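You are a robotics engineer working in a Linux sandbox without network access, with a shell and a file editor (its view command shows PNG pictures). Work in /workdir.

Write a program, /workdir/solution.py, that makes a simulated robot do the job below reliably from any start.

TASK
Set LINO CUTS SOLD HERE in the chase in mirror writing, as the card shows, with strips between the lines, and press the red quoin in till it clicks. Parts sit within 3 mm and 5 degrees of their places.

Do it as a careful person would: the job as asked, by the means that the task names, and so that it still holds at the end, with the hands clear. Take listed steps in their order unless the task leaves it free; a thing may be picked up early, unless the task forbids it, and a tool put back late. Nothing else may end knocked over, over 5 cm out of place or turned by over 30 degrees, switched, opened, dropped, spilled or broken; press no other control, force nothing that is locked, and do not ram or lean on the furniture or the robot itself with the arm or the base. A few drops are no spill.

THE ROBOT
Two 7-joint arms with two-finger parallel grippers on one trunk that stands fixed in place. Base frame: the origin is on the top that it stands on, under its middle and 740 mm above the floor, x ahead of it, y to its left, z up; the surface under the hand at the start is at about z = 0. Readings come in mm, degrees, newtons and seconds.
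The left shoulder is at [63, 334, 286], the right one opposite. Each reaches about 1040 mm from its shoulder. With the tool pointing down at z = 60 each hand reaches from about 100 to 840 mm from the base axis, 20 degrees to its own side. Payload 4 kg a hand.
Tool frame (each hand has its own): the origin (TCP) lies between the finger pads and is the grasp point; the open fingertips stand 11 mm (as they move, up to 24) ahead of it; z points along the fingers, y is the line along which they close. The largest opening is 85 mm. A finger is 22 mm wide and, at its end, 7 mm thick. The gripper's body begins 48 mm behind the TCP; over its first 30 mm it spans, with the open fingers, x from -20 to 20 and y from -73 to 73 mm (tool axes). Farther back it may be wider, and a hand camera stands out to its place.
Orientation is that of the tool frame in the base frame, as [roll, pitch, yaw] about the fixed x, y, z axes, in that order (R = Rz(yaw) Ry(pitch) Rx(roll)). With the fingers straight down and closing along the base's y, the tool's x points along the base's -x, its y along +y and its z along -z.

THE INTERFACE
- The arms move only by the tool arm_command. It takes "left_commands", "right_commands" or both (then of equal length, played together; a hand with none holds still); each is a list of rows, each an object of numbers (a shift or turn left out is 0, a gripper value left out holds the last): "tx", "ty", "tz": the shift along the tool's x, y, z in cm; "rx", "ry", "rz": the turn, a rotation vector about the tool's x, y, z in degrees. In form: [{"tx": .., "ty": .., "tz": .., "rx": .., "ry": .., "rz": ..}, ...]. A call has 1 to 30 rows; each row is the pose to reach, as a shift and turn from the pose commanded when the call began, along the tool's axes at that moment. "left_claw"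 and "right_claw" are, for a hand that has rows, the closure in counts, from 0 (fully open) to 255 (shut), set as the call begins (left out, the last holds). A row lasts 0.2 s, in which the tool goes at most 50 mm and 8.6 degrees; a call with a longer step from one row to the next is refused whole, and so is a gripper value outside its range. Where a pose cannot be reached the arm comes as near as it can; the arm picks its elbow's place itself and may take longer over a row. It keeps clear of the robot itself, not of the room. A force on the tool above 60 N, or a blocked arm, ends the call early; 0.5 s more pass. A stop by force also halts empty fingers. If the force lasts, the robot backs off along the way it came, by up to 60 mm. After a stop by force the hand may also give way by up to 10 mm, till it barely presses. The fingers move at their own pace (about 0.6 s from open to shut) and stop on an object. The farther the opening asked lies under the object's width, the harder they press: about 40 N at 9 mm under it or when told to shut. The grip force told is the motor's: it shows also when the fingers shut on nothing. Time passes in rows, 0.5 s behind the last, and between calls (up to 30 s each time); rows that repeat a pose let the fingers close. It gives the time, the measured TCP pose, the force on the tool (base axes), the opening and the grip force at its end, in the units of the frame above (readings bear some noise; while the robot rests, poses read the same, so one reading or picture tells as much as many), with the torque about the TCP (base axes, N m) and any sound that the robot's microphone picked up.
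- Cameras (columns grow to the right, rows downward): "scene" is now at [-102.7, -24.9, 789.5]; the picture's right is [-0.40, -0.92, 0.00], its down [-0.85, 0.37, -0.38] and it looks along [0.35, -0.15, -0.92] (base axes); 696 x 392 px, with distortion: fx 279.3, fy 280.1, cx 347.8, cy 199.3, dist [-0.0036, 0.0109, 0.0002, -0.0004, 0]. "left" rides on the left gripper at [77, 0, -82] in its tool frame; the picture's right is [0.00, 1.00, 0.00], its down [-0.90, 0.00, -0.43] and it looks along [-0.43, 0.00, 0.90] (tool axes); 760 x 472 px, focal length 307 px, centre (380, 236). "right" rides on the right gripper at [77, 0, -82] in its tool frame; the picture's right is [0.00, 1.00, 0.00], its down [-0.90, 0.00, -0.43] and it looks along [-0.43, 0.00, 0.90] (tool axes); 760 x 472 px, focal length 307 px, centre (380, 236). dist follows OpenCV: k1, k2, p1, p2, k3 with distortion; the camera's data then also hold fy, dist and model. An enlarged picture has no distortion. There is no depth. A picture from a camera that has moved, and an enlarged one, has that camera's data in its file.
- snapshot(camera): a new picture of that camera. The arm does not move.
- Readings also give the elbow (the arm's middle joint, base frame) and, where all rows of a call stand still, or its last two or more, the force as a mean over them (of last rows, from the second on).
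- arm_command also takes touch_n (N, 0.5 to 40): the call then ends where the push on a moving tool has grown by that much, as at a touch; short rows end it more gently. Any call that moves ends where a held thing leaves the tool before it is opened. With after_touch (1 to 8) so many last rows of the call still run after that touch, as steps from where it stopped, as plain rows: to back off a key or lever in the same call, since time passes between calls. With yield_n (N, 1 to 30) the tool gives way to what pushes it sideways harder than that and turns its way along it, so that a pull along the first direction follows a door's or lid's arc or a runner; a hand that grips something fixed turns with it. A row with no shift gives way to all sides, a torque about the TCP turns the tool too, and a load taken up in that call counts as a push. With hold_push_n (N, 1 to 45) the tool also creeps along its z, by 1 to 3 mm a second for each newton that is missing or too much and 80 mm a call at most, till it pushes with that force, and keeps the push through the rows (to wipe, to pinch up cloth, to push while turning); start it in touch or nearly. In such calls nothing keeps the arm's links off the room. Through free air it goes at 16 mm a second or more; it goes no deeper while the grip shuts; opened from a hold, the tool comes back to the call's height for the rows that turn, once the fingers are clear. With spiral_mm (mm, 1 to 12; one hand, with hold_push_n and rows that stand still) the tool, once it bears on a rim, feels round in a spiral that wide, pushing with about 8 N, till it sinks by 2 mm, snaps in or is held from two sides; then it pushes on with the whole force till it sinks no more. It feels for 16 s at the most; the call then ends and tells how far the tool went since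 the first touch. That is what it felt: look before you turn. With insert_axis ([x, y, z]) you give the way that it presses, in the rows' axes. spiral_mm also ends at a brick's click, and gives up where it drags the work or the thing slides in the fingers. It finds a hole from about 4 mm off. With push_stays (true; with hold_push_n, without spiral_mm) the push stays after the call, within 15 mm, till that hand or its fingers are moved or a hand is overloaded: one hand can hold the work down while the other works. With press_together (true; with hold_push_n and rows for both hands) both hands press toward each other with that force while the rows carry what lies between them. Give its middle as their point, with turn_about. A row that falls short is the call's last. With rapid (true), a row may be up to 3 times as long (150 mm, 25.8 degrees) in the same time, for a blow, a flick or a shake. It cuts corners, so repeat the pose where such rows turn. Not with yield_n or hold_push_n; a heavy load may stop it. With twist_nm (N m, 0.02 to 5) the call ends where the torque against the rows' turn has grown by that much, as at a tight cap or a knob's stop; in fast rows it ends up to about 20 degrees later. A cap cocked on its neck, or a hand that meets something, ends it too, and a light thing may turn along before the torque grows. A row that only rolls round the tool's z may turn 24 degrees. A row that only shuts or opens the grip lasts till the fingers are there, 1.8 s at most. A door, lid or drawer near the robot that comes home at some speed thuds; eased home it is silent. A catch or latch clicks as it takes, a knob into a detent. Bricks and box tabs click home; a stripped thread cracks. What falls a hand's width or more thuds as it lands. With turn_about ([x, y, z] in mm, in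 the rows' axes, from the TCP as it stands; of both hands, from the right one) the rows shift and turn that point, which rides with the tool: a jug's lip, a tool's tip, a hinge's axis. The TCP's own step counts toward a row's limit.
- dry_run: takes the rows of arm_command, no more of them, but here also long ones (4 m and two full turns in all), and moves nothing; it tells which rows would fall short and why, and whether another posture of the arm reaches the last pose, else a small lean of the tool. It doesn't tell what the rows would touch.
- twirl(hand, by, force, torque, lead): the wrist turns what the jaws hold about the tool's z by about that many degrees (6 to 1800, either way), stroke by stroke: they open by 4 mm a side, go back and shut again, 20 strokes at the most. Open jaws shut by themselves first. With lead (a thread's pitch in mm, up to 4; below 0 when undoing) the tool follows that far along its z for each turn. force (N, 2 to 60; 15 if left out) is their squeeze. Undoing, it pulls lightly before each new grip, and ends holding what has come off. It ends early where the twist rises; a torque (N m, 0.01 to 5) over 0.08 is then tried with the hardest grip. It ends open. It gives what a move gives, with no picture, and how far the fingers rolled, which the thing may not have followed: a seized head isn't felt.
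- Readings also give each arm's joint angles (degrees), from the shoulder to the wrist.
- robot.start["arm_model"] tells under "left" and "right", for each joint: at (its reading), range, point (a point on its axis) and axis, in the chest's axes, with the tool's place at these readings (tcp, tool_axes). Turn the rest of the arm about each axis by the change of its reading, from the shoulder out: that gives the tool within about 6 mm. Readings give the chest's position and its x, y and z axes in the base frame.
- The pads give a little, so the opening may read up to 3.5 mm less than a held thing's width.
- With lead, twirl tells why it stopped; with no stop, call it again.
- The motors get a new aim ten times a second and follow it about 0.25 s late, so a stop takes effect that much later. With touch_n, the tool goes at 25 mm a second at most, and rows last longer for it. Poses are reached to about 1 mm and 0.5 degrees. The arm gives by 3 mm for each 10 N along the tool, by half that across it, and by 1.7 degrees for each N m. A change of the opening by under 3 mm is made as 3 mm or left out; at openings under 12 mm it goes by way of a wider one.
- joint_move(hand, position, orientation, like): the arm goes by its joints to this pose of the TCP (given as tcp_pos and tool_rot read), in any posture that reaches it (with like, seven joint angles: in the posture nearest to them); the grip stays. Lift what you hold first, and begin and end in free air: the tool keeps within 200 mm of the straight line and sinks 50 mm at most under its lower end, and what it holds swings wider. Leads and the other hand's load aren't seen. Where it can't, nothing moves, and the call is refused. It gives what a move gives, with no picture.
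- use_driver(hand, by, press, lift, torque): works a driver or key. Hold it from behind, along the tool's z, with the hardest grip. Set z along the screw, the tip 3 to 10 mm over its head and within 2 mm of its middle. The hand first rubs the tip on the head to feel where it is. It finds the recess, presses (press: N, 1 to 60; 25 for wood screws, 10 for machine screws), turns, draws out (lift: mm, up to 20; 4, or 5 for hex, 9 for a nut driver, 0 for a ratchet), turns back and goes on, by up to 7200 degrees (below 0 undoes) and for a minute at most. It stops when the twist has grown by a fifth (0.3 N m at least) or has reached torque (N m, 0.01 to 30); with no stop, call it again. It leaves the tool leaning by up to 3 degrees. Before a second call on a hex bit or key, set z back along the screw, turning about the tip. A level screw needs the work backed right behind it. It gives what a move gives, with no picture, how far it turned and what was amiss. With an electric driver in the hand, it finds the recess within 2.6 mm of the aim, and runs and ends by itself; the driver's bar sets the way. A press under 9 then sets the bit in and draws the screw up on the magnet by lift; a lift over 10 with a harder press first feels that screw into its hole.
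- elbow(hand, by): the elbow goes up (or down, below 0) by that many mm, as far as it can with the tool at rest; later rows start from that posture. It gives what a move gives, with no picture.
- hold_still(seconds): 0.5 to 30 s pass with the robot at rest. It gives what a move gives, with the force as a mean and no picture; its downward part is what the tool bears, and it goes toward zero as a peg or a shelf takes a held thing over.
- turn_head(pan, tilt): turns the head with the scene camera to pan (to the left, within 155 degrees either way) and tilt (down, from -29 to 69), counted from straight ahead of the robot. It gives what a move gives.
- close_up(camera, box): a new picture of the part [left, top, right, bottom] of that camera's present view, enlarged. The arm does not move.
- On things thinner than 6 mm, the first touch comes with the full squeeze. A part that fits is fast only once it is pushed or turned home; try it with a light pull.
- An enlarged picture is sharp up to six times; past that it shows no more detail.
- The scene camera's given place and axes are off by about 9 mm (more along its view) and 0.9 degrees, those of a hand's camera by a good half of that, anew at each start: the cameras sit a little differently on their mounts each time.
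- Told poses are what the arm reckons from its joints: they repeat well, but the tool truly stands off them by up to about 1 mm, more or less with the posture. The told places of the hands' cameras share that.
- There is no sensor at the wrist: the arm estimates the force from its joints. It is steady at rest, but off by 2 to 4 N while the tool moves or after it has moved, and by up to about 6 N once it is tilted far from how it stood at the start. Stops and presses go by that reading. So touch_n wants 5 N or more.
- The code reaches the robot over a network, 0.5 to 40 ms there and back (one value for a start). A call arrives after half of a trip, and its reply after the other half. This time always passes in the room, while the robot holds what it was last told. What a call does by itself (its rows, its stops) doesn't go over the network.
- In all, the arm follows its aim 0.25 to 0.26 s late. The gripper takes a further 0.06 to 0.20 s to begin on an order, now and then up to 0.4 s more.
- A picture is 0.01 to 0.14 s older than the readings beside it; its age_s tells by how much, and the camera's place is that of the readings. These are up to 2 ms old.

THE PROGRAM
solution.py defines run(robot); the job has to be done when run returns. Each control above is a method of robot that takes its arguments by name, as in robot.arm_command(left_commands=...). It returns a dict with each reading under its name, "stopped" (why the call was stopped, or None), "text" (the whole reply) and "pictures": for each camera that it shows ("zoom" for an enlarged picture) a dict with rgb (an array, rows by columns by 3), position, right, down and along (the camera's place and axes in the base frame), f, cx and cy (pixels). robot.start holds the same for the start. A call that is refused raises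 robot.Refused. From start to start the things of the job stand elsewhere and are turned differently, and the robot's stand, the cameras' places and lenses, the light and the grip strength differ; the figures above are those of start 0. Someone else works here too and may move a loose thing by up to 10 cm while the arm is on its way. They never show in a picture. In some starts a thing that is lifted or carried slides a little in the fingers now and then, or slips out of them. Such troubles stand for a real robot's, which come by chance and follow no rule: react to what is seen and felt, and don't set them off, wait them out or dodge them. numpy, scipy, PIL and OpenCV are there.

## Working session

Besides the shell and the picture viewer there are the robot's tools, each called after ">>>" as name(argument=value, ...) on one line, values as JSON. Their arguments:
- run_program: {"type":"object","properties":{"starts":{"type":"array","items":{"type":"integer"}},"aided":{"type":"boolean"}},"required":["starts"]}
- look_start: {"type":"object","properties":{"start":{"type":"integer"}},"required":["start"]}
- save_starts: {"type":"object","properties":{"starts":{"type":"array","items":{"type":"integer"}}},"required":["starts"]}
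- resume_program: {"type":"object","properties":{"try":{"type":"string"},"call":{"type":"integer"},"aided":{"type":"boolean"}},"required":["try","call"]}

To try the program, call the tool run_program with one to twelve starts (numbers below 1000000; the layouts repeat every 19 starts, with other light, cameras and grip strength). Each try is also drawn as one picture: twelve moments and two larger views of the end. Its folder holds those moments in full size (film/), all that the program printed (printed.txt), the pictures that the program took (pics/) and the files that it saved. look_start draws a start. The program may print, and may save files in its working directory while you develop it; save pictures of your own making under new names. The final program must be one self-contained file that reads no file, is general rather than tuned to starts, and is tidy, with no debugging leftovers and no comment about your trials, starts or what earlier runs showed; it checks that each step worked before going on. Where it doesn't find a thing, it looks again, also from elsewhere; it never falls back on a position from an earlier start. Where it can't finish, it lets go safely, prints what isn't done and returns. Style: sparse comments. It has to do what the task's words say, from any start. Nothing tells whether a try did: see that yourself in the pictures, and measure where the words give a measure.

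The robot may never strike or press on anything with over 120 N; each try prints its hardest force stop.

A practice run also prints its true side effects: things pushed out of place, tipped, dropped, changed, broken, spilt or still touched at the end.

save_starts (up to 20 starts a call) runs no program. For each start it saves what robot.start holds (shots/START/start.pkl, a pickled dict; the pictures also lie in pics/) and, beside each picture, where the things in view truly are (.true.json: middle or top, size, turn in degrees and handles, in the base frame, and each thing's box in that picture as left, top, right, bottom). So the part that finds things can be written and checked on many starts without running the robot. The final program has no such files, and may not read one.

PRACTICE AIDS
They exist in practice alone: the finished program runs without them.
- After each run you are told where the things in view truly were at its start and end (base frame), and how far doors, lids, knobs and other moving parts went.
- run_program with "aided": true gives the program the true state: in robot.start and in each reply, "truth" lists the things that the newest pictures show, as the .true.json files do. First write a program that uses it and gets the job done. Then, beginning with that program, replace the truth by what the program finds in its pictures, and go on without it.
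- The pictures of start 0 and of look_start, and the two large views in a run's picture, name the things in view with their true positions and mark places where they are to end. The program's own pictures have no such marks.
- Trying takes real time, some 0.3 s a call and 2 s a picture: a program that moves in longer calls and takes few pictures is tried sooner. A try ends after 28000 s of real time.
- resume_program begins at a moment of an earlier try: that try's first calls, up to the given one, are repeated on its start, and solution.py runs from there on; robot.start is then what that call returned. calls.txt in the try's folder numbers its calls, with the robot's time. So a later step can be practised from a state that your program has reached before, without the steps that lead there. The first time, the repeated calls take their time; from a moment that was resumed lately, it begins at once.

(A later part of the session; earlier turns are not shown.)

View /workdir/runs/035_start227/film.png

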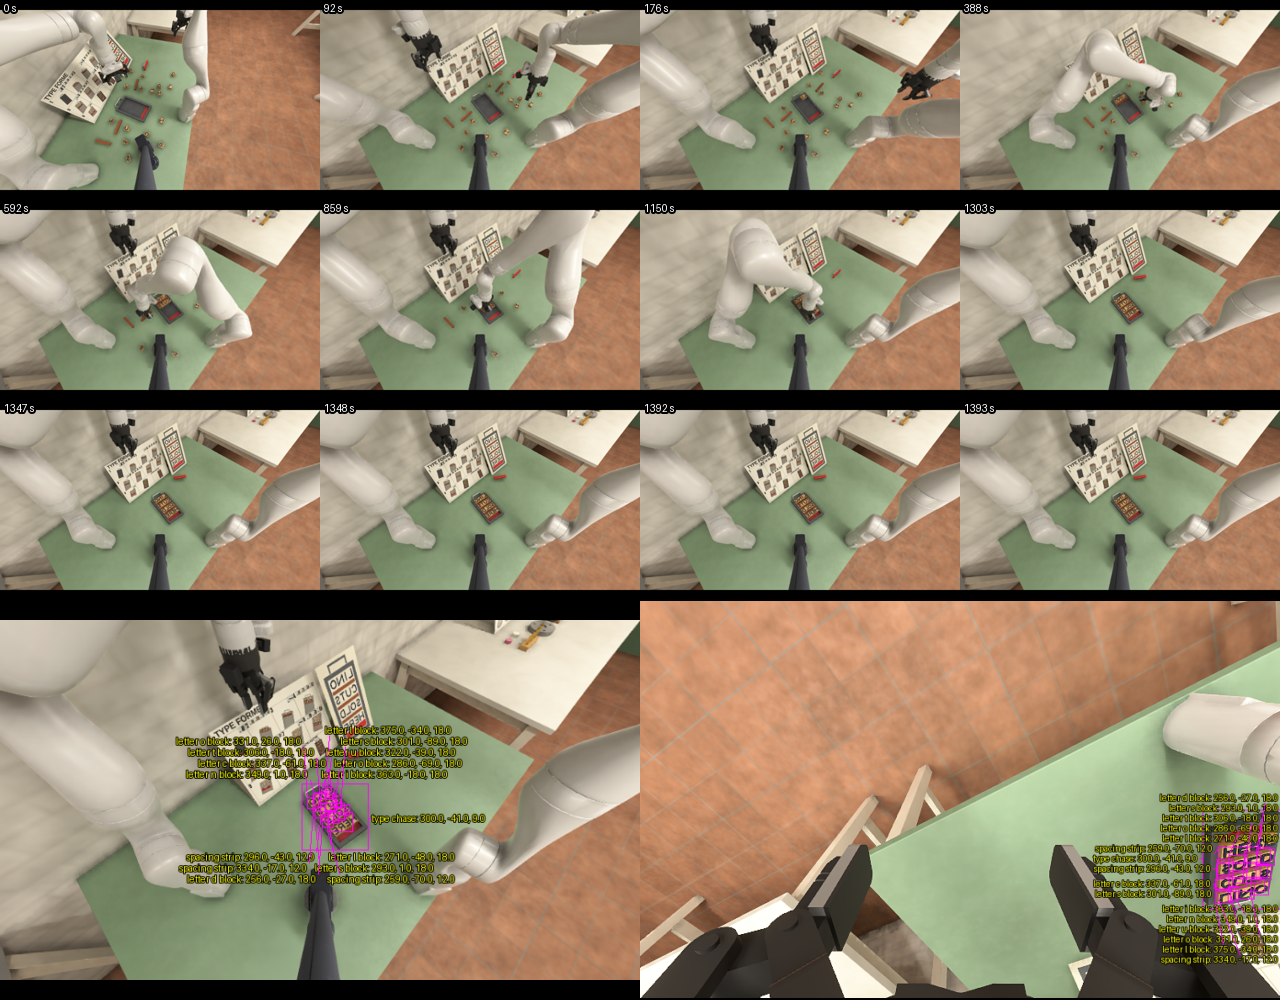

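View /workdir/runs/035_start247/film.png

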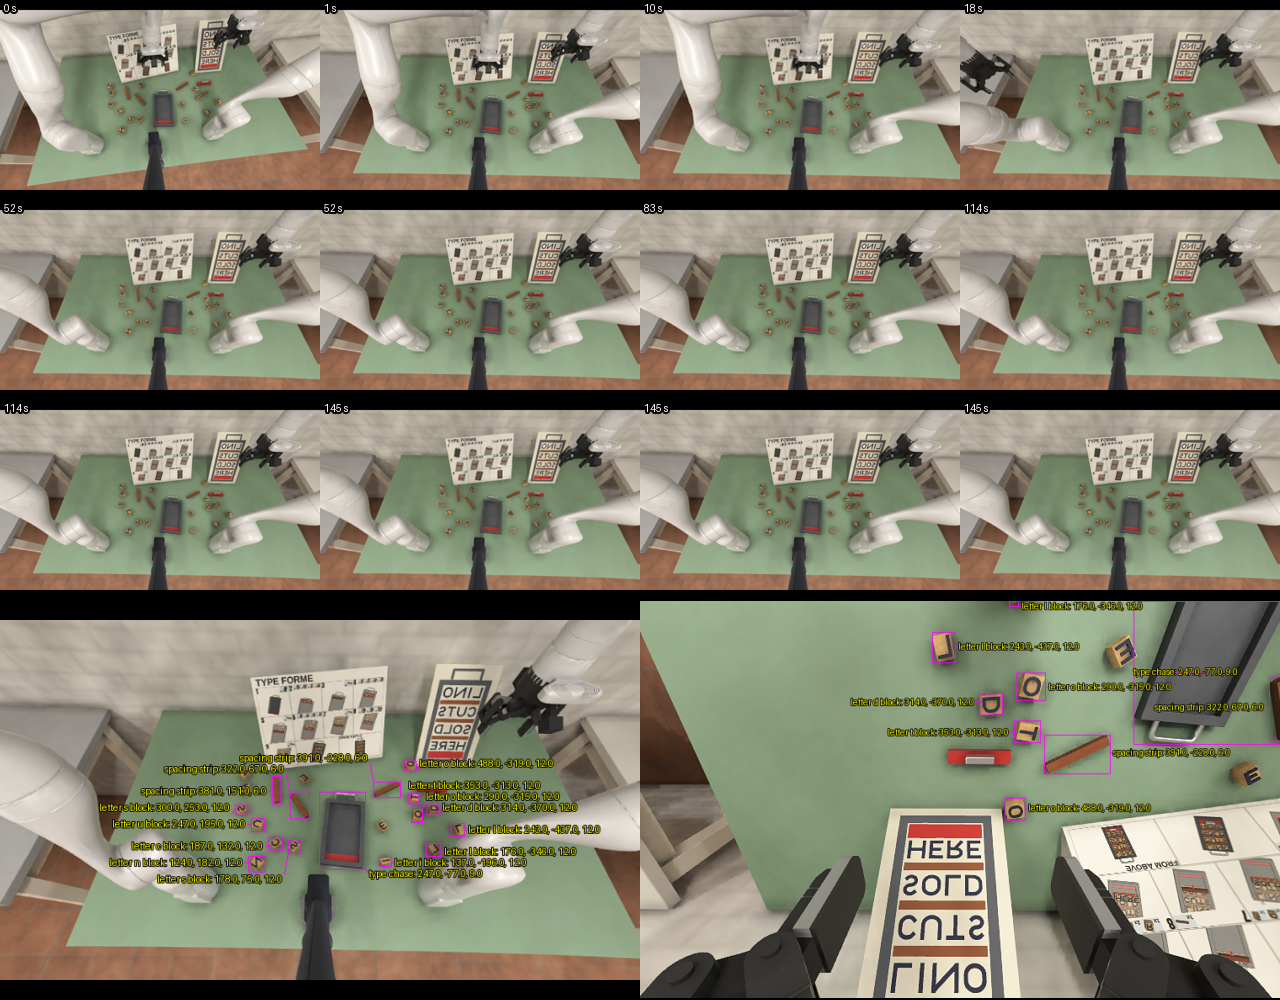

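```bash
cd /workdir; cat dev/src/e_plan.py; sed -n 775,830p runs/035_start227/log.txt | cut -c1-220; cat dev/h.py
```

```text
# ---------------------------------------------------------------- what goes where, and how it is held

HOVER, PRESS, MOST_LEAN, NO_WAY = 42.0, 0.7, 62.0, 1000


class Slot:
    """A part's place in the chase, with all before it pushed up to the head and the right side."""

    def __init__(self, kind, x, y, ends_line=False):
        self.kind, self.x, self.y, self.ends_line = kind, x, y, ends_line
        self.pose, self.setback = frame(x, y, BED), 19.0 if kind == "strip" else 0.0

    def way_in(self):
        """Poses of the part in the chase: it comes down with room to spare and slides up to its neighbours."""
        x, y = self.x, self.y - self.setback
        if self.kind in WIDTH and not self.ends_line:
            return [frame(x - 3, y - 3, 30), frame(x - 3, y - 3, BED + 1), frame(x + PRESS, y + PRESS, BED + 1),
                    frame(x, y, BED)]
        if self.kind in WIDTH:
            level = RIM + 2.5
            return [frame(x - 3, y - 2.5, 30), frame(x - 3, y - 2.5, level), frame(x + PRESS, y - 2.5, level),
                    frame(x + PRESS / 2, y - 2.5, BED + 1), frame(x + PRESS / 2, y + PRESS, BED + 1), frame(x, y, BED)]
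        if self.kind == "quoin":
            level = RIM + 2.5
            return [frame(x, y - 3, 32), frame(x, y - 3, level), frame(x, y + 1 + PRESS, level), frame(x, y, level),
                    frame(x, y, BED + 4)]
        return [frame(x - 2.5, y, 32), frame(x - 2.5, y, RIM + 4), frame(x - 2.5, y, RIM, pitch=4.5),
                frame(x + PRESS / 2, y, RIM, pitch=4.5), frame(x + PRESS / 2, y, RIM - 5), frame(x, y, BED)]


def layout():
    slots, y = [], INNER[1]
    for line in LINES:
        if slots:
            slots.append(Slot("strip", INNER[0] - 50, y - 8))
            y -= 16
        x = INNER[0]
        for index, letter in enumerate(line, 1):
            slots.append(Slot(letter, x - WIDTH[letter] / 2, y - 15, index == len(line)))
            x -= WIDTH[letter]
        y -= 30
    return slots + [Slot("quoin", 0, (y - INNER[1]) / 2)]


class Grip:
    """A way to hold a part: the tool's pose in the part's frame, the width held and the opening before."""

    def __init__(self, part, tips, width, spare, cost):
        self.part, self.width, self.opening, self.cost = part, width, width + 2 * spare, cost
        self.pose = tips @ DOWN @ frame(z=-fingertip(width))

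    def tools(self, pose):
        return [frame(z=height) @ pose @ self.pose for height in (0, HOVER / 2, HOVER)]


def setting_grips(part, lean):
    """Grips that keep the fingers above the rim and off the letter beside."""
    kind, grips = part.kind, []
    flips = (0, 180) if kind in SYMMETRIC else (0,)
    for flip, yaw, pitch, spare in product(flips, (0, 180), {lean, -lean}, (12, 8, 5)):
        slope = np.sin(np.radians(pitch))
        if kind in WIDTH:
            x, z, width = min(0, WIDTH[kind] / 2 - 13.5 - 8 * max(slope, 0)), RIM - BED + 1 + 11 * abs(slope), 30
        else:
            x, z, width = (0, 4 + 5 * abs(slope), 16) if kind == "strip" else (0, KNOB[2] - 7, KNOB[1])
        tips = frame(yaw=flip) @ frame(x, 0, z, pitch=pitch) @ frame(yaw=yaw)
        grips.append((flip, Grip(part, tips, width, spare, 12 - spare)))
    return grips


def fetching_grips(part):
    """Any grip that will do to shift an upright part, leaning if need be."""
    kind, grips = part.kind, []
    length, depth, height = KNOB if kind == "quoin" else SIZE[kind]
    sides = [(0, depth), (180, depth)] + [(90, length), (270, length)] * (kind in WIDTH)
    skews = (0, -14, 14) if kind in WIDTH else (0,)
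    shifts = (0, -25, 25) if kind == "strip" else (0,) if part.stands_on_table() else (0, -7, 7)
    pitches, rolls = range(-60, 61, 10), (0, -10, 10)
    for (yaw, width), skew, x, pitch, roll, spare in product(sides, skews, shifts, pitches, rolls, (12, 7)):
        low = 11 * abs(np.sin(np.radians(pitch))) + (width / 2 + spare + 7) * abs(np.sin(np.radians(roll)))
        z = max(height - (11 if part.stands_on_table() else 6), low + 2)
        cost = abs(pitch) + 3 * abs(roll) + 2 * abs(skew) + abs(x) / 2 + 2 * (12 - spare)
        if z < height - 4:
            grips.append(Grip(part, frame(x, 0, z, yaw + skew, pitch, roll), width, spare, cost))
    return grips


def turning_grips(part, keen):
    """Grips on a tipped part, from above or leaning far enough to turn it over; if keen, awkward ones too."""
    kind, grips = part.kind, []
    length, depth, height = part.solids()[-1]
    middle = frame(z=height / 2)
    axes = [(middle, depth), (middle @ frame(yaw=90), length), (middle @ frame(roll=90), height)]
    if keen and kind not in WIDTH:
        axes += [(frame(x, 0, SIZE[kind][2] / 2, roll=90), SIZE[kind][2]) for x in (-38, 38)]
    backs, rolls = dict(quoin=(0,), strip=(3,)).get(kind, (0, 4)), (0, -12, 12) if keen else (0,)
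    for (axis, width), pitch, roll, flip, back in product(axes, range(-180, 180, 15), rolls, (0, 180), backs):
        tips = axis @ frame(pitch=pitch, roll=roll) @ frame(z=back, yaw=flip)
        if kind == "quoin" and width == length:
            if abs(pitch) > 90:
                continue
            tips = frame(z=11 * abs(tips[2, 0])) @ tips
        placed = part.pose @ tips
        if width < 60 and abs(placed[2, 1]) < 0.5 and slant(placed) < MOST_LEAN:
            cost = slant(placed) / 2 + 40 * placed[2, 0] + 3 * back + 3 * abs(roll)
            grips += [Grip(part, tips, width, spare, cost + 2 * (12 - spare)) for spare in (12, 7)]
    return grips


def landings(grip):
    """The stances in which this grip can lay its part down, no more tipped than it is now."""
    part, options = grip.part, stances(grip.part.kind)
    if part.kind == "strip" and part.turns_needed():
        # A strip is too long to be held by its ends: it is tilted until it rolls over when let go.
        options.append(frame(z=7) @ stance("strip", roll=40))
    return [Part(part.kind, option) for option in options
            if slant(option @ grip.pose @ DOWN) < MOST_LEAN and slant(option) < slant(part.pose) + 45]


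def settled(kind, pose):
    """The part once it has been let go at this pose."""
    return Part(kind, pose, sure=False) if slant(pose) > 45 else Part(kind, frame(*pose[:2, 3], 0, yaw_of(pose)))


def strain(arm, grips, poses, beside, opening=None):
    """How hard it is to be at these parts' poses with these grips; infinite where the arm cannot."""
    result = np.zeros(len(grips))
    openings = np.array([grip.opening if opening is None else grip.width + opening for grip in grips])
    for value in np.unique(openings):
        chosen = np.flatnonzero(openings == value)
        tools = np.array([grips[index].tools(poses[index]) for index in chosen])
        gaps = arm.room_at(tools.reshape(-1, 4, 4), hand_shape(value), beside)
        reach, room = np.reshape(gaps, (2, len(chosen), -1)).min(2)
        costs = 25 * ramp(-reach, -60, 0) + 10 * ramp(-room, -3, 0)
        result[chosen] = np.where(np.minimum(reach, room) > 0, costs, np.inf)
    return result
[750 1156s] fetch quoin
[751 1162s]     r 17  [440.9, -454.4, 205.5] [171.3, -4.2, 49.2] F [0.3, 0.0, 1.5] gap 85.2 q [ -2  13  21 114  -8  45  76] 
[752 1164s]     r 16  [295.5, -591.9, 297.4] [-176.5, -3.1, -63.1] F [0.4, 0.4, 1.5] gap 85.2 q [-11   4  43 105  -7  68  -7] 
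[753 1165s]     r 16  [164.1, -716.6, 380.0] [-179.9, -0.2, -165.0] F [0.7, 0.2, 2.5] gap 85.2 q [-26  20  71  81 -18  92 -70] 
[754 1166s]     elbow [-47  13  36  81  -7  89 -82] [164.2, -716.5, 380.1] 
[755 1172s] approach right quoin [ 591.8 -315.7   11.   136. ] tool [ 602. -305.   35.  -44.    0.   -0.] open 54
[756 1175s]     r 15 {'right_claw': 94} [319.3, -570.3, 272.9] [179.9, -0.1, -58.5] F [-0.4, -0.7, 1.8] gap 53.3 q [-32   8  13 104  -2  68 -13] 
[757 1177s]     r 14 {'right_claw': 94} [469.1, -429.3, 169.5] [-179.9, 0.3, 44.2] F [0.2, -0.7, 1.7] gap 53.3 q [-23  25 -13 103   7  53  51] 
[758 1179s]     r 14 {'right_claw': 94} [602.4, -304.8, 77.6] [-179.9, -0.2, 135.8] F [0.8, -1.7, 1.4] gap 53.3 q [-15  50 -33  83  30  56 111] 
[759 1180s]     elbow [ -7  46 -17  83  15  53 122] [602.3, -304.9, 77.9] 
[760 1181s] approach -> True [ 591.8 -315.7   11.   136. ] slant 90.0
[761 1181s]     r 3  [602.2, -304.7, 63.6] [-179.9, -0.2, 135.8] F [0.2, 0.3, 2.4] gap 53.3 q [ -7  48 -17  84  16  51 121] 
[762 1183s]     r 8 {'touch_n': 8} [602.2, -304.8, 34.6] [179.8, 0.1, 136.3] F [0.7, -0.2, 2.4] gap 53.3 q [ -7  50 -16  85  17  47 121] 
[763 1184s]     r 3 {'right_claw': 201} [602.1, -304.8, 34.7] [179.8, 0.1, 136.3] F [0.3, -0.6, 2.3] gap 30.0 q [ -7  50 -16  85  17  47 121] 
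[763 1184s] put_down 
[764 1185s]     r 5  [602.3, -305.1, 77.1] [179.7, 0.1, 136.2] F [0.5, -0.3, -0.4] gap 30.0 q [ -8  46 -18  84  16  52 122] 
[765 1198s]     elbow [ -2  45  -8  84   8  51 128] [602.2, -304.9, 76.9] 
[766 1199s]     r 5  [559.5, -161.8, 106.0] [167.8, -5.6, 134.4] F [0.5, 0.1, 0.8] gap 18.5 q [  2  38 -16  95  -2  40 122] {'stopped': 'stopped in row 5 (right hand): the held thing left the tool; the commanded pose is 
[766 1199s] PRINT Trying again: the quoin slipped out of the fingers.
[766 1199s] take_stock 
[766 1199s] empty_hand 
[767 1201s]     r 15  [422.7, -353.3, 201.2] [-174.3, -7.0, 30.2] F [2.1, -0.5, 0.6] gap 18.5 q [ -3  14  11 113 -14  53  52] 
[768 1203s]     r 15  [281.2, -552.2, 298.7] [-177.6, 3.3, -76.4] F [0.9, 0.2, 1.3] gap 18.5 q [-16   3  35 106  -5  74 -24] 
[769 1205s]     r 14  [163.8, -716.7, 379.5] [180.0, -0.1, -164.8] F [0.0, -1.1, 0.5] gap 18.5 q [-33  16  58  81 -14  90 -75] 
[770 1206s]     elbow [-43  13  43  81  -9  89 -80] [163.9, -716.5, 379.7] 
[771 1207s] look_around scene
[774 1211s] identify_stray quoin [ 558.5 -149.5   12. ]
[774 1212s] identify_stray -> quoin [ 557.7 -171.1   11.   100. ] slant 90.0
[774 1212s] identify_stray quoin [ 225.5 -113.5   12. ]
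[774 1212s] look_around -> 1 quoin(558,-171,100,z11,s90) unclear [[226.0, -114.0]]
[775 1215s]     r 18 {'right_claw': 1} [353.2, -502.1, 297.8] [179.7, 0.2, -38.8] F [-0.7, -1.2, 1.1] gap 84.7 q [-18   6  14 103  -1  72  -7] 
[776 1217s]     r 18 {'right_claw': 1} [378.7, -273.7, 217.9] [-180.0, 0.2, 83.7] F [1.7, -1.1, 1.8] gap 84.7 q [ -3   9 -15 115   3  56  70] 
[777 1219s]     r 17 {'right_claw': 1} [291.6, -49.7, 145.8] [-180.0, 0.0, -164.9] F [1.3, -1.5, 2.4] gap 84.7 q [ 19  26 -42 115  23  48 121] 
[778 1221s]     elbow [ 49  20  -1 116   1  44 144] [291.6, -49.9, 146.0] 
[779 1221s]   SET H [ 0.31 -0.2   0.04] 0.8 
[779 1221s]   SET E [-0.06 -0.18 -0.02] 1.0 
[779 1221s]   SET R [-0.07 -0.21  0.04] 0.98 
[779 1221s]   SET E [-0.52 -0.18 -0.06] 1.0 
[779 1221s] look_around right
[780 1223s] look_around -> 1 quoin(558,-171,100,z11,s90) unclear []
[780 1223s] take_stock -> done 19
[780 1223s] survey quoin [ 563.64 -170.06   11.  ] slant 90
[781 1225s]     r 12 {'right_claw': 1} [581.4, -175.2, 110.3] [-179.8, -0.1, 165.0] F [1.1, -1.9, 2.0] gap 84.7 q [ 22  43   9  82  -8  56 154] 
[783 1227s]     r 5 {'right_claw': 1} [555.8, -168.3, 111.4] [179.9, 15.0, 165.0] F [0.9, -0.4, 0.1] gap 84.7 q [ 34  34  16 102   0  33 143] 
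[785 1230s]     r 19 {'right_claw': 1} [561.1, -173.4, 110.6] [-179.2, -7.7, 41.5] F [0.5, -0.3, 0.7] gap 84.7 q [ 39  41  39  95 -39  51  58] 
[786 1231s]     elbow [ 30  38  24  95 -27  46  48] [561.2, -173.1, 110.5] 
[787 1233s]     r 19 {'right_claw': 1} [566.2, -177.9, 110.9] [179.9, 14.8, -75.2] F [1.6, -1.6, 1.3] gap 84.7 q [ 33  48  45  86 -50  71 -49] 
[788 1234s]     elbow [ 12  42   7  85 -23  58 -69] [566.5, -178.0, 111.2] 
[790 1236s]     r 11 {'right_claw': 1} [557.4, -180.5, 110.3] [-173.7, 2.7, -8.2] F [0.8, -0.7, 1.1] gap 84.7 q [  9  40  -5  87  -4  53 -19] 
[791 1237s]     r 10 {'right_claw': 1} [551.3, -182.9, 109.5] [-179.9, -0.1, 45.1] F [0.8, -1.1, 0.4] gap 84.7 q [  7  40 -15  89  12  53  19] 
[792 1248s] survey -> quoin [ 551.46 -165.54   23.  ] slant 139 z [ 0.65  0.11 -0.75]
[792 1248s] fetch quoin
[793 1254s]     r 12  [339.4, -474.7, 256.4] [-179.9, -0.3, 28.6] F [0.3, -0.7, 1.5] gap 84.7 q [-33   5  -6 112   0  64  56] 
[794 1256s]     r 11  [163.1, -715.7, 379.4] [-179.8, 0.2, 15.0] F [1.5, 0.1, 0.2] gap 84.7 q [-61  12  18  80  -4  89  94] 
[795 1256s] fetch quoin
[796 1257s] fetch quoin
exec(open('/workdir/dev/lib.py').read())
import re
def ctx(run):
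    L=open(f'/workdir/runs/{run}/log.txt').read().splitlines(); M=picmap(run); fix={}; side=None
    for l in L:
        if m:=re.search(r'calibrate_hand (left|right)',l): side=m[1]
        if m:=re.search(r'calibrate_hand -> \[(.*?)\] \[(.*?)\]',l): fix[side]=np.array(m[1].split(),float); c=np.array(m[2].split(),float); chase=frame(*c)
        if m:=re.search(r'get_bearings -> scene \[(.*?)\] boards (.*) wall \[(.*?)\]',l): fix['scene']=np.array(m[1].split(),float); B={k:frame(*v) for k,v in eval(m[2],dict(array=np.array)).items()}; wall=frame(*np.array(m[3].split(),float))
    moves=[]; RM=room_of(B); RM.chase=chase; RM.wall=wall
    for l in L:
        if m:=re.match(r"\[(\d+) \d+s\]     ([lr]) \d+ (?:\{.*?\})? \[(.*?)\] \[(.*?)\] F .* gap ([\d.]+)",l):
            moves.append((int(m[1]),dict(l='left',r='right')[m[2]],frame(*eval(m[3]),*eval(m[4])[::-1]),float(m[5])))
    def view(call):
        f=M[call]; p=loadpic(f); cam=f.split('_')[-1][:-4]; wide=max(k for k in M if k<=call and 'zoom' not in M[k]); 
        P=pickle.load(open(f'/workdir/runs/{run}/poses.pkl','rb')); cam=P[call][1]['camera']
        wide=max(k for k in M if k<=call and M[k].endswith(cam+'.png')); g=white_balance(loadpic(M[wide])['rgb'])
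        if cam=='scene': return View(p,fix[cam],g,RM),None
        _,_,tool,gap=[m for m in moves if m[0]<call and m[1]==cam][-1]
        v=View(dict(p,position=apply(tool,CAMERA)),fix.get(cam,np.zeros(6)),np.ones(3,np.float32) if g is None else g,RM); v.hide_fingers(tool,gap); return v,tool
    return dict(room=RM,view=view,L=L,M=M,chase=chase,B=B,wall=wall,fix=fix,moves=moves)
```

```bash
cd /workdir; cat dev/keen.py dev/quit.py dev/lib.py dev/t73.py; grep -n "calibrate_hand ->\|get_bearings ->" runs/035_start227/log.txt | cut -c1-400; sed -n 772,784p runs/035_start227/calls.txt | cut -c1-150
```

```text
_tg = turning_grips; _MODE = [None]
def turning_grips(part, keen):
    grips = _tg(part, True); plain = _tg(part, False)
    def rolled(g): return min(abs(g.pose[:3, 1])) > 0 or sorted(abs(g.pose[:3, 1]))[1] > 0.1
    if _MODE[0] == 'end': return [g for g in grips if g.width == 12 and not rolled(g)]
    if _MODE[0] == 'endroll': return [g for g in grips if g.width == 12 and rolled(g)]
    if _MODE[0] == 'heightroll': return [g for g in grips if g.width == 30 and rolled(g)]
    if _MODE[0] == 'knobroll': return [g for g in grips if g.width == 44 and rolled(g)]
    return plain
def _work(self):
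    self.get_bearings(); self.room.doubt = DOUBT; self.search()
    for mode in ('end', 'endroll', 'heightroll', 'knobroll', 'look'):
        for attempt in range(4):
            try:
                if self.missing(): self.search()
                part = next(p for p in self.room.loose if p.kind == 'quoin')
                if not part.sure: self.survey(part); continue
                print(mode, 'quoin at', part.middle().round(), round(yaw_of(part.pose)), round(slant(part.pose)))
                if mode == 'look' or not part.turns_needed():
                    arm = self.face(part.middle(), 190); ok = find_again(arm.camera.look(), part)
                    print('  seen', ok, part.middle().round(), round(yaw_of(part.pose)), round(slant(part.pose))); return
                self.clear_hands(); places = self.free_places('quoin')
                _MODE[0] = mode; plans = self.fetching_plans(part, 0 if mode == 'knobroll' else 1); _MODE[0] = None
                for _, arm, grip, lying in sorted(plans, key=lambda plan: plan[0])[:12]:
                    found = [(c, p) for c, p in self.resting_places(arm, grip, lying, places) if c < NO_WAY]
                    if found: break
                else: print('  no plan'); break
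                if self.approach(arm, grip):
                    self.pick(arm, grip); print('  gap', arm.gap, grip.width); self.put_down(arm, found)
                    p = self.room.loose[-1]; print('  put', p.middle().round(), round(yaw_of(p.pose)), round(slant(p.pose))); break
            except Trouble as t:
                print('  trouble', t); self.take_stock()
Job.work = _work
def _place(self, arm, slot, flip):
    arm.rise(HOVER); raise Lost('(test) forced')
def _empty(self): raise Trouble('(test) no place')
Job.place = _place; Job.empty_hand = _empty
import glob,pickle,json,time,sys
for _f in sorted(glob.glob('/workdir/dev/src/*.py')): exec(compile(open(_f).read(),_f,'exec'))
View.__init__.__defaults__=(Room(),)
def room_of(B):
    r=Room(); r.boards=B; return r
np.set_printoptions(suppress=True,precision=2,linewidth=200)
def truth(s):
    th={}
    for c in ['scene','left','right']:
        for x in json.load(open(f'/workdir/shots/{s}/pics/000_{c}.true.json'))['things']: th[(x['name'],tuple(x['centre']))]=x
    return [(x['name'].split()[1].upper() if 'letter' in x['name'] else x['name'].split()[1],frame(*x['centre'][:2],0,x['yaw'])) for x in th.values()]
def start(s): return pickle.load(open(f'/workdir/shots/{s}/start.pkl','rb'))
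def draw(im,view,pts,col=(0,0,255),s=1):
    for u,v in (view.project(pts)+.5)*s-.5: cv2.circle(im,(int(round(u*16)),int(round(v*16))),12,col,-1,cv2.LINE_AA,4)
def montage(ims,cols,name='a.png'):
    H=max(i.shape[0] for i in ims);W=max(i.shape[1] for i in ims)
    ims=[np.pad(i,((0,H-i.shape[0]),(0,W-i.shape[1]),(0,0))) for i in ims]
    while len(ims)%cols: ims.append(ims[0]*0)
    cv2.imwrite('/workdir/pics/'+name,np.vstack([np.hstack(ims[k:k+cols]) for k in range(0,len(ims),cols)]))
def loadpic(path):
    p=json.load(open(path.replace('.png','.json'))); p['rgb']=cv2.imread(path)[:,:,::-1].copy(); return p
def picmap(run):
    calls=[int(l.split()[0]) for l in open(f'/workdir/runs/{run}/calls.txt') if l.split()[-1] in('snapshot','close_up')]
    files=sorted([f for f in glob.glob(f'/workdir/runs/{run}/pics/*.png') if not f.split('/')[-1].startswith('000')],key=lambda f:int(f.split('/')[-1].split('_')[0]))
    return dict(zip(calls,files))
exec(open('/workdir/dev/lib.py').read())
ims=[]
for a in sys.argv[1:]:
    run,*ks=a.split(','); M=picmap(run)
    for k in ks: im=cv2.imread(M[int(k)]); cv2.putText(im,f'{run} {k}',(4,18),0,0.6,(0,255,255),2); ims.append(im)
montage(ims,2)
32:[40 94s] calibrate_hand -> [-6.   -1.49 -4.61 -0.61  0.14  0.18] [286.7 -50.5   0.  -54.3] True
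47:[58 120s] calibrate_hand -> [ 0.08  0.69 -4.25 -0.14 -0.2   0.05] [286.7 -50.4   0.  -54.3] True
52:[64 146s] get_bearings -> scene [ 0.68  1.14 -1.92  0.45 -0.12  0.57] boards {'sheet': array([473.,  71.,   0., -47.]), 'card': array([ 659., -175.,    0.,  -46.])} wall [427.5 427.5   0.  -45. ]
772 1247.8 s snapshot
773 1249.0 s close_up
774 1249.5 s close_up
775 1254.3 s arm_command
776 1258.4 s arm_command
777 1262.3 s arm_command
778 1264.4 s elbow
779 1264.4 s snapshot
780 1264.6 s snapshot
781 1268.7 s arm_command
782 1268.7 s snapshot
783 1270.4 s arm_command
784 1270.4 s snapshot
```

```bash
cd /workdir; sed -n 1,250p dev/src/b_vision.py
```

```text
# ---------------------------------------------------------------- vision

# How far a fitted pose may shift and turn.
LEVEL, ASKEW, GRIPPED = (15, 15, 0, 0, 0, 30), (15, 15, 12, 20, 20, 30), (5, 1.5, 0, 0, 0, 5)
UNCALIBRATED = (50, 50, 10, 1, 1, 30)


def white_balance(rgb):
    """Gains that bring the green table to a standard colour; None if too little of it shows."""
    pixels = cv2.blur(rgb, (3, 3))[::3, ::3].reshape(-1, 3).astype(np.float32)
    red, green, blue = np.log(pixels.T + 4)
    greenness = (green - (red + blue) / 2) * (abs(red - blue) < 0.5) * (green > 3.6)
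    most = np.percentile(greenness, 92)
    if most < 0.1:
        return None
    return np.float32([135, 160, 128]) / np.median(pixels[greenness > most - 0.07], axis=0)


def colours(rgb):
    """Soft masks of the colours that matter."""
    red, green, blue = np.moveaxis(rgb + 4, -1, 0)
    a, b = np.log(red / green), np.log(blue / green)
    table = np.minimum(ramp(-a, 0.05, 0.11), ramp(-b, 0.06, 0.14))
    warm, hue = ramp(a - b, 0.22, 0.4) * (1 - table), (green - blue) / np.maximum(red - blue, 1)
    grey, yellow, crimson = 1 - table - warm, ramp(hue, 0.42, 0.5), ramp(-hue, -0.24, -0.16)
    return dict(table=table, wood=warm * yellow, strip=warm * (1 - yellow - crimson), quoin=warm * crimson,
                grey=grey, dark=grey * ramp(-green, -175, -145), paper=grey * ramp(green, 105, 145),
                glare=grey * ramp(green, 130, 160) * ramp(a - b, 0.07, 0.14), bright=(red - 0.6 * blue) / 160)


class View:
    """A picture with its camera, corrected by `fix` in the camera's own axes."""

    def __init__(self, picture, fix, gains, room):
        self.rgb, self.room = picture["rgb"].astype(np.float32) * gains, room
        # What is overexposed bleeds over its edges, which shifts them and makes them less true.
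        self.burnt = np.float32(ramp(np.float32(picture["rgb"]), 238, 252).sum(2))
        self.bleed = np.interp(gains[1], (0.72, 0.84), (1.5, 1))
        self.told = frame(*picture["position"])
        self.told[:3, :3] = np.column_stack([picture[axis] for axis in ("right", "down", "along")])
        self.pose = self.told @ twist(fix)
        self.focal = np.array([picture["f"], picture.get("fy", picture["f"])])
        self.centre = np.array([picture["cx"], picture["cy"]]) - 0.5
        self.radial = picture.get("dist", (0, 0))[:2]
        self.clear = np.zeros(self.rgb.shape[:2], np.float32)
        self.clear[2:-2, 2:-2] = 1

    def project(self, points, pose=None):
        pose = self.pose if pose is None else pose
        local = (points - pose[:3, 3]) @ pose[:3, :3]
        flat = local[..., :2] / np.maximum(local[..., 2:], 1)
        squared = np.minimum((flat ** 2).sum(-1, keepdims=True), 3)
        flat = flat * (1 + self.radial[0] * squared + self.radial[1] * squared ** 2)
        return np.clip(flat * self.focal + self.centre, -9000, 9000)

    def hide_fingers(self, tool, gap):
        tip = fingertip(gap)
        profile = [(11, 0, tip), (11, 8, tip), (9, 16, tip - 12), (12, 0, tip - 38), (9, 22, tip - 36)]
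        links = [(18, 12 - gap / 2, -55), (14, 38 - gap / 12, -55), (16, 0, tip - 40), (14, 26, tip - 36)]
        for side, shape in product((-1, 1), (profile, links)):
            points = apply(tool, [(s * x, side * (gap / 2 + y), z) for x, y, z in shape for s in (-1, 1)])
            cv2.fillConvexPoly(self.clear, cv2.convexHull(self.project(points).astype(np.int32)), 0)

    def shows(self, points):
        return sample(self.clear, self.project(np.atleast_2d(points))) > 0.99

    def unscreened(self, points):
        """Whether the lines of sight through these points miss all that could hide a loose part or pass for one."""
        free, eye = np.ones(points.shape[:-1], bool), self.pose[:3, 3]
        for inverse, low, high, margin in self.room.screens():
            start, rays = apply(inverse, eye), (points - eye) @ inverse[:3, :3].T + 1e-9
            lengths = np.sort([(low - start - margin) / rays, (high - start + margin) / rays], axis=0)
            enter, leave = lengths[0].max(-1), lengths[1].min(-1)
            free &= (enter > leave) | (leave < 0) | (enter * (eye[2] - points[..., 2]) > eye[2])
        return free

    def share(self, colour, points):
        """How much of a colour these points show; none if most of them are hidden."""
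        seen = self.shows(points)
        return colours(sample(self.rgb, self.project(points)))[colour][seen].mean() if seen.mean() > 0.3 else 0.0

    def at_height(self, points, height):
        """Where the lines of sight through these points have this height."""
        rays = self.pose[:3, 3] - points
        return points + rays * (height - points[..., 2:]) / rays[..., 2:]

    def grain(self, point):
        """Millimetres to a pixel at this point."""
        return max((point - self.pose[:3, 3]) @ self.pose[:3, 2], 1) / self.focal[0]

    def from_above(self, centre, cells, step, only_loose=False):
        """Colour masks of the level plane through `centre`; rows run along y, columns along x."""
        ticks = [np.arange(-n, n + 1) * step for n in np.broadcast_to(cells, 2)]
        x, y = np.meshgrid(*ticks)
        points = np.dstack([x, y, 0 * x]) + centre
        pixels = self.project(points)
        soft = cv2.GaussianBlur(self.rgb, (0, 0), float(np.clip(0.35 * step / self.grain(centre), 0.5, 4)))
        seen = sample(self.clear, pixels) * (not only_loose or self.unscreened(points))
        masks = {name: mask * seen for name, mask in colours(sample(soft, pixels)).items()}
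        return dict(masks, seen=seen, points=points)

    def edge_points(self, edges, pose, reach):
        """Looks for the model's edges within `reach`: model points, their pixels, normals, share found."""
        normals = np.c_[edges[:, 2:4], np.zeros(len(edges))]
        eye = relative(pose, self.pose)[:2, 3]
        facing = ((eye - edges[:, :2]) * edges[:, 2:4]).sum(1) > 0
        model = np.c_[edges[:, :2], np.where(facing, edges[:, 4], edges[:, 5])]
        usable = np.isfinite(model[:, 2])
        model, normals, mix = model[usable], normals[usable], edges[usable, 6:]
        pixels = self.project(apply(pose, model))
        tangent = unit(self.project(apply(pose, model + np.cross(normals, [0, 0, 1]))) - pixels)
        across = tangent[:, ::-1] * [1, -1]
        scale = ((self.project(apply(pose, model + normals)) - pixels) * across).sum(1)
        across, span = across * np.sign(scale)[:, None], np.maximum(abs(scale) * reach, 1.5 * self.bleed)
        steps = np.arange(-2 * int(span.max(initial=0).clip(0, 60)) - 10, 0) / 2
        steps = np.r_[steps, 0, -steps[::-1]]
        line = pixels[:, None] + steps[:, None] * across[:, None]
        within = abs(steps) <= span[:, None]
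        visible = ((sample(self.clear, line) > 0.99) | ~within).all(1)
        profile = sum(sample(self.rgb, line + k * tangent[:, None]) for k in (-1.5, -0.5, 0.5, 1.5)) / 4
        slope = gaussian_filter1d(np.einsum("nsc,nc->ns", profile, mix), 2.2, axis=1, order=1)
        best, rows = np.where(within, slope, -np.inf).argmax(1), np.arange(len(model))
        before, peak, after = (slope[rows, np.clip(best + k, 0, len(steps) - 1)] for k in (-1, 0, 1))
        found = visible & (peak >= before) & (peak >= after) & (peak > 0.7)
        offset = steps[best] + 0.25 * (before - after) / np.minimum(before - 2 * peak + after, -1e-6)
        pixels = pixels + offset[:, None] * across
        pixels += 0.45 * across * np.diff(sample(self.burnt, pixels[:, None] + [[-2.5], [2.5]] * across[:, None]))
        return model[found], pixels[found], across[found], visible

    def fit(self, edges, pose, reaches, freedom=LEVEL):
        """Moves the pose so that the edges lie on the picture's; gives it and the share that agree."""
        freedom, change = np.array(freedom, float), np.zeros(6)
        grain = self.grain(pose[:3, 3])
        noise = self.bleed * max(0.35, 0.08 / grain)
        for reach in reaches:
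            model, pixels, across, visible = self.edge_points(edges, pose @ twist(change), reach)
            if len(model) < 15:
                return pose, 0.0

            def misfit(vector):
                return ((self.project(apply(pose @ twist(vector), model)) - pixels) * across).sum(1)

            for spread in np.maximum(np.array([1, 0.5, 0.25, 0.1]) * reach / grain, 2 * noise):
                errors = misfit(change)
                jacobian = np.column_stack([(misfit(change + 0.01 * axis) - errors) / 0.01 for axis in np.eye(6)])
                weights = 0.1 / noise ** 2 / (1 + (errors / spread) ** 2) ** 2
                stiffness = 1 / np.maximum(freedom, 1e-5) ** 2
                normal = jacobian.T @ (weights[:, None] * jacobian) + np.diag(stiffness)
                change = change - np.linalg.solve(normal, jacobian.T @ (weights * errors) + stiffness * change)
        agree = (abs(misfit(change)) < self.bleed * max(0.9, 0.45 / grain)).sum()
        return pose @ twist(change), agree / max(visible.sum(), 0.4 * len(visible))


def fit_part(view, kind, pose, reaches, freedom):
    """Like View.fit; the top and the foot of a long part's end look alike, so both readings are tried."""
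    edges = part_edges(kind)
    pose, share = view.fit(edges, pose, reaches, freedom)
    if kind in WIDTH:
        return pose, share
    fits = [view.fit(edges, pose @ frame(x=shift), (1.2, reaches[-1]), freedom) for shift in (0, -1.6, 1.6, -3.2, 3.2)]
    return max(fits, key=lambda fit: fit[1])


def stencil(kind, x, y):
    """What the colour masks should show over a thing: (mask's name, values, where they count)."""
    def within(half_x, half_y):
        return np.minimum(ramp(half_x - abs(x), -1, 1), ramp(half_y - abs(y), -1, 1))

    if kind == "chase":
        around, whole = within(OUTER[0] + 20, OUTER[1] + 20), within(*OUTER)
        return [("table", 1 - whole, around), ("dark", whole, around - within(*INNER)),
                ("quoin", within(*INNER) * (y < MARK), whole)]
    half_x, half_y = SIZE[kind][0] / 2, SIZE[kind][1] / 2
    if kind in WIDTH:
        ink = sample(cv2.GaussianBlur(glyph(kind), (0, 0), 8), np.dstack([x, y]) * 10 + 200)
        return [("bright", 1 - ink, within(half_x - 0.5, half_y - 0.5)), ("grey", ink, np.hypot(x, y) < 20)]
    return [(kind, within(half_x + 2, half_y + 2), within(half_x + 14, half_y + 14))]


@lru_cache(None)
def templates(kinds, cells, step):
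    x, y = np.meshgrid(*[np.arange(-cells, cells + 1) * step] * 2)
    labels = [(kind, yaw) for kind in kinds for yaw in range(0, 180 if kind in SYMMETRIC else 360, 5)]
    layers = {}
    for kind, yaw in labels:
        c, s = np.cos(np.radians(yaw)), np.sin(np.radians(yaw))
        for name, values, weight in stencil(kind, c * x + s * y, c * y - s * x):
            weight = weight.ravel() / weight.sum()
            values = values.ravel() - values.ravel() @ weight
            layers.setdefault(name, []).append((weight * values / np.sqrt(weight @ values ** 2), weight))
    return labels, {name: np.array(pairs, np.float32).transpose(1, 2, 0).copy() for name, pairs in layers.items()}


def match(view, kinds, centre, half, slack, step):
    """The kind and pose that correlate best with the picture near `centre`, and how well."""
    cells, shifts = round(half / step), round(slack / step)
    labels, layers = templates(kinds, cells, step)
    masks, score = view.from_above(centre, cells + shifts, step), 0
    for name, (values, weight) in layers.items():
        windows = np.lib.stride_tricks.sliding_window_view(masks[name], (2 * cells + 1,) * 2)
        windows = windows.reshape((2 * shifts + 1) ** 2, -1).astype(np.float32)
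        variance = windows ** 2 @ weight - (windows @ weight) ** 2
        score = score + windows @ values / np.sqrt(variance + 2e-3) / len(layers)
    place, best = np.unravel_index(score.argmax(), score.shape)
    row, column = divmod(place, 2 * shifts + 1)
    kind, yaw = labels[best]
    return kind, frame(centre[0] + (column - shifts) * step, centre[1] + (row - shifts) * step, 0, yaw), score.max()


def on_chase(chase, points, margin=0.0):
    """Whether these points are over the chase or its handle."""
    x, y, _ = np.moveaxis(apply(np.linalg.inv(chase), points), -1, 0)
    length = np.where((abs(x) < HANDLE[0] + margin) & (y > 0), HANDLE[1], OUTER[1])
    return (abs(x) < OUTER[0] + margin) & (abs(y) < length + margin)


def spots(view, window, chase):
    """Places amid the table's green, or on the chase, that have the colour of a block, a strip or the quoin."""
    low, high = window
    masks = view.from_above(np.r_[(low + high) / 2, 12], np.ceil((high - low) / 6).astype(int), 3.0, only_loose=True)
    table = cv2.blur(masks["table"], (31, 31)) / np.maximum(cv2.blur(masks["seen"], (31, 31)), 0.2)
    table[on_chase(chase, masks["points"])] = 1
    found = []
    for name, least, spacing in (("wood", 0.2, 11), ("strip", 0.25, 21), ("quoin", 0.25, 21)):
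        density = cv2.GaussianBlur(masks[name], (0, 0), 3)
        peaks = (density == maximum_filter(density, spacing)) & (density > least) & (table > 0.25)
        found += [(name, point) for point in masks["points"][peaks]]
    return found


def identify(view, kinds, point, floor=0):
    """The part of one of these kinds that stands face up at a spot, or None; on the chase it may be askew."""
    if kinds == ("quoin",):
        _, share, pose, kind = lyings([view], kinds, point, (floor,))[0]
        likely, reaches = share > 0.35 and slant(pose) < 45, (4, 2, 1.2)
    else:
        height, window = (7, (66, 48, 3.0)) if "strip" in kinds else (21.5, (21, 13.5, 1.5))
        reaches = (7, 4, 2, 1.2) if "strip" in kinds else (2.5, 1.5, 1)
        kind, pose, score = match(view, kinds, np.r_[point[:2], floor + height], *window)
        likely, pose = score > (0.3 if floor else 0.55), frame(z=floor) @ pose
    if not likely:
        return None
    poses = [pose @ frame(yaw=yaw) for yaw in (range(0, 180, 30) if kind == "O" else [0])]
    fits = [fit_part(view, kind, pose, reaches, LEVEL) for pose in poses]
    fits += [fit_part(view, kind, pose, (4, *reaches), ASKEW) for pose in poses if floor]
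    pose, share = max(fits, key=lambda fit: fit[1] + 0.1 * (abs(fit[0][2, 3] - floor) < 1e-3))
    x, y, z = SIZE[kind]
    whole = view.shows(apply(pose, [(i * x / 2, j * y / 3, z) for i, j in product((-1, 1), repeat=2)]))
```

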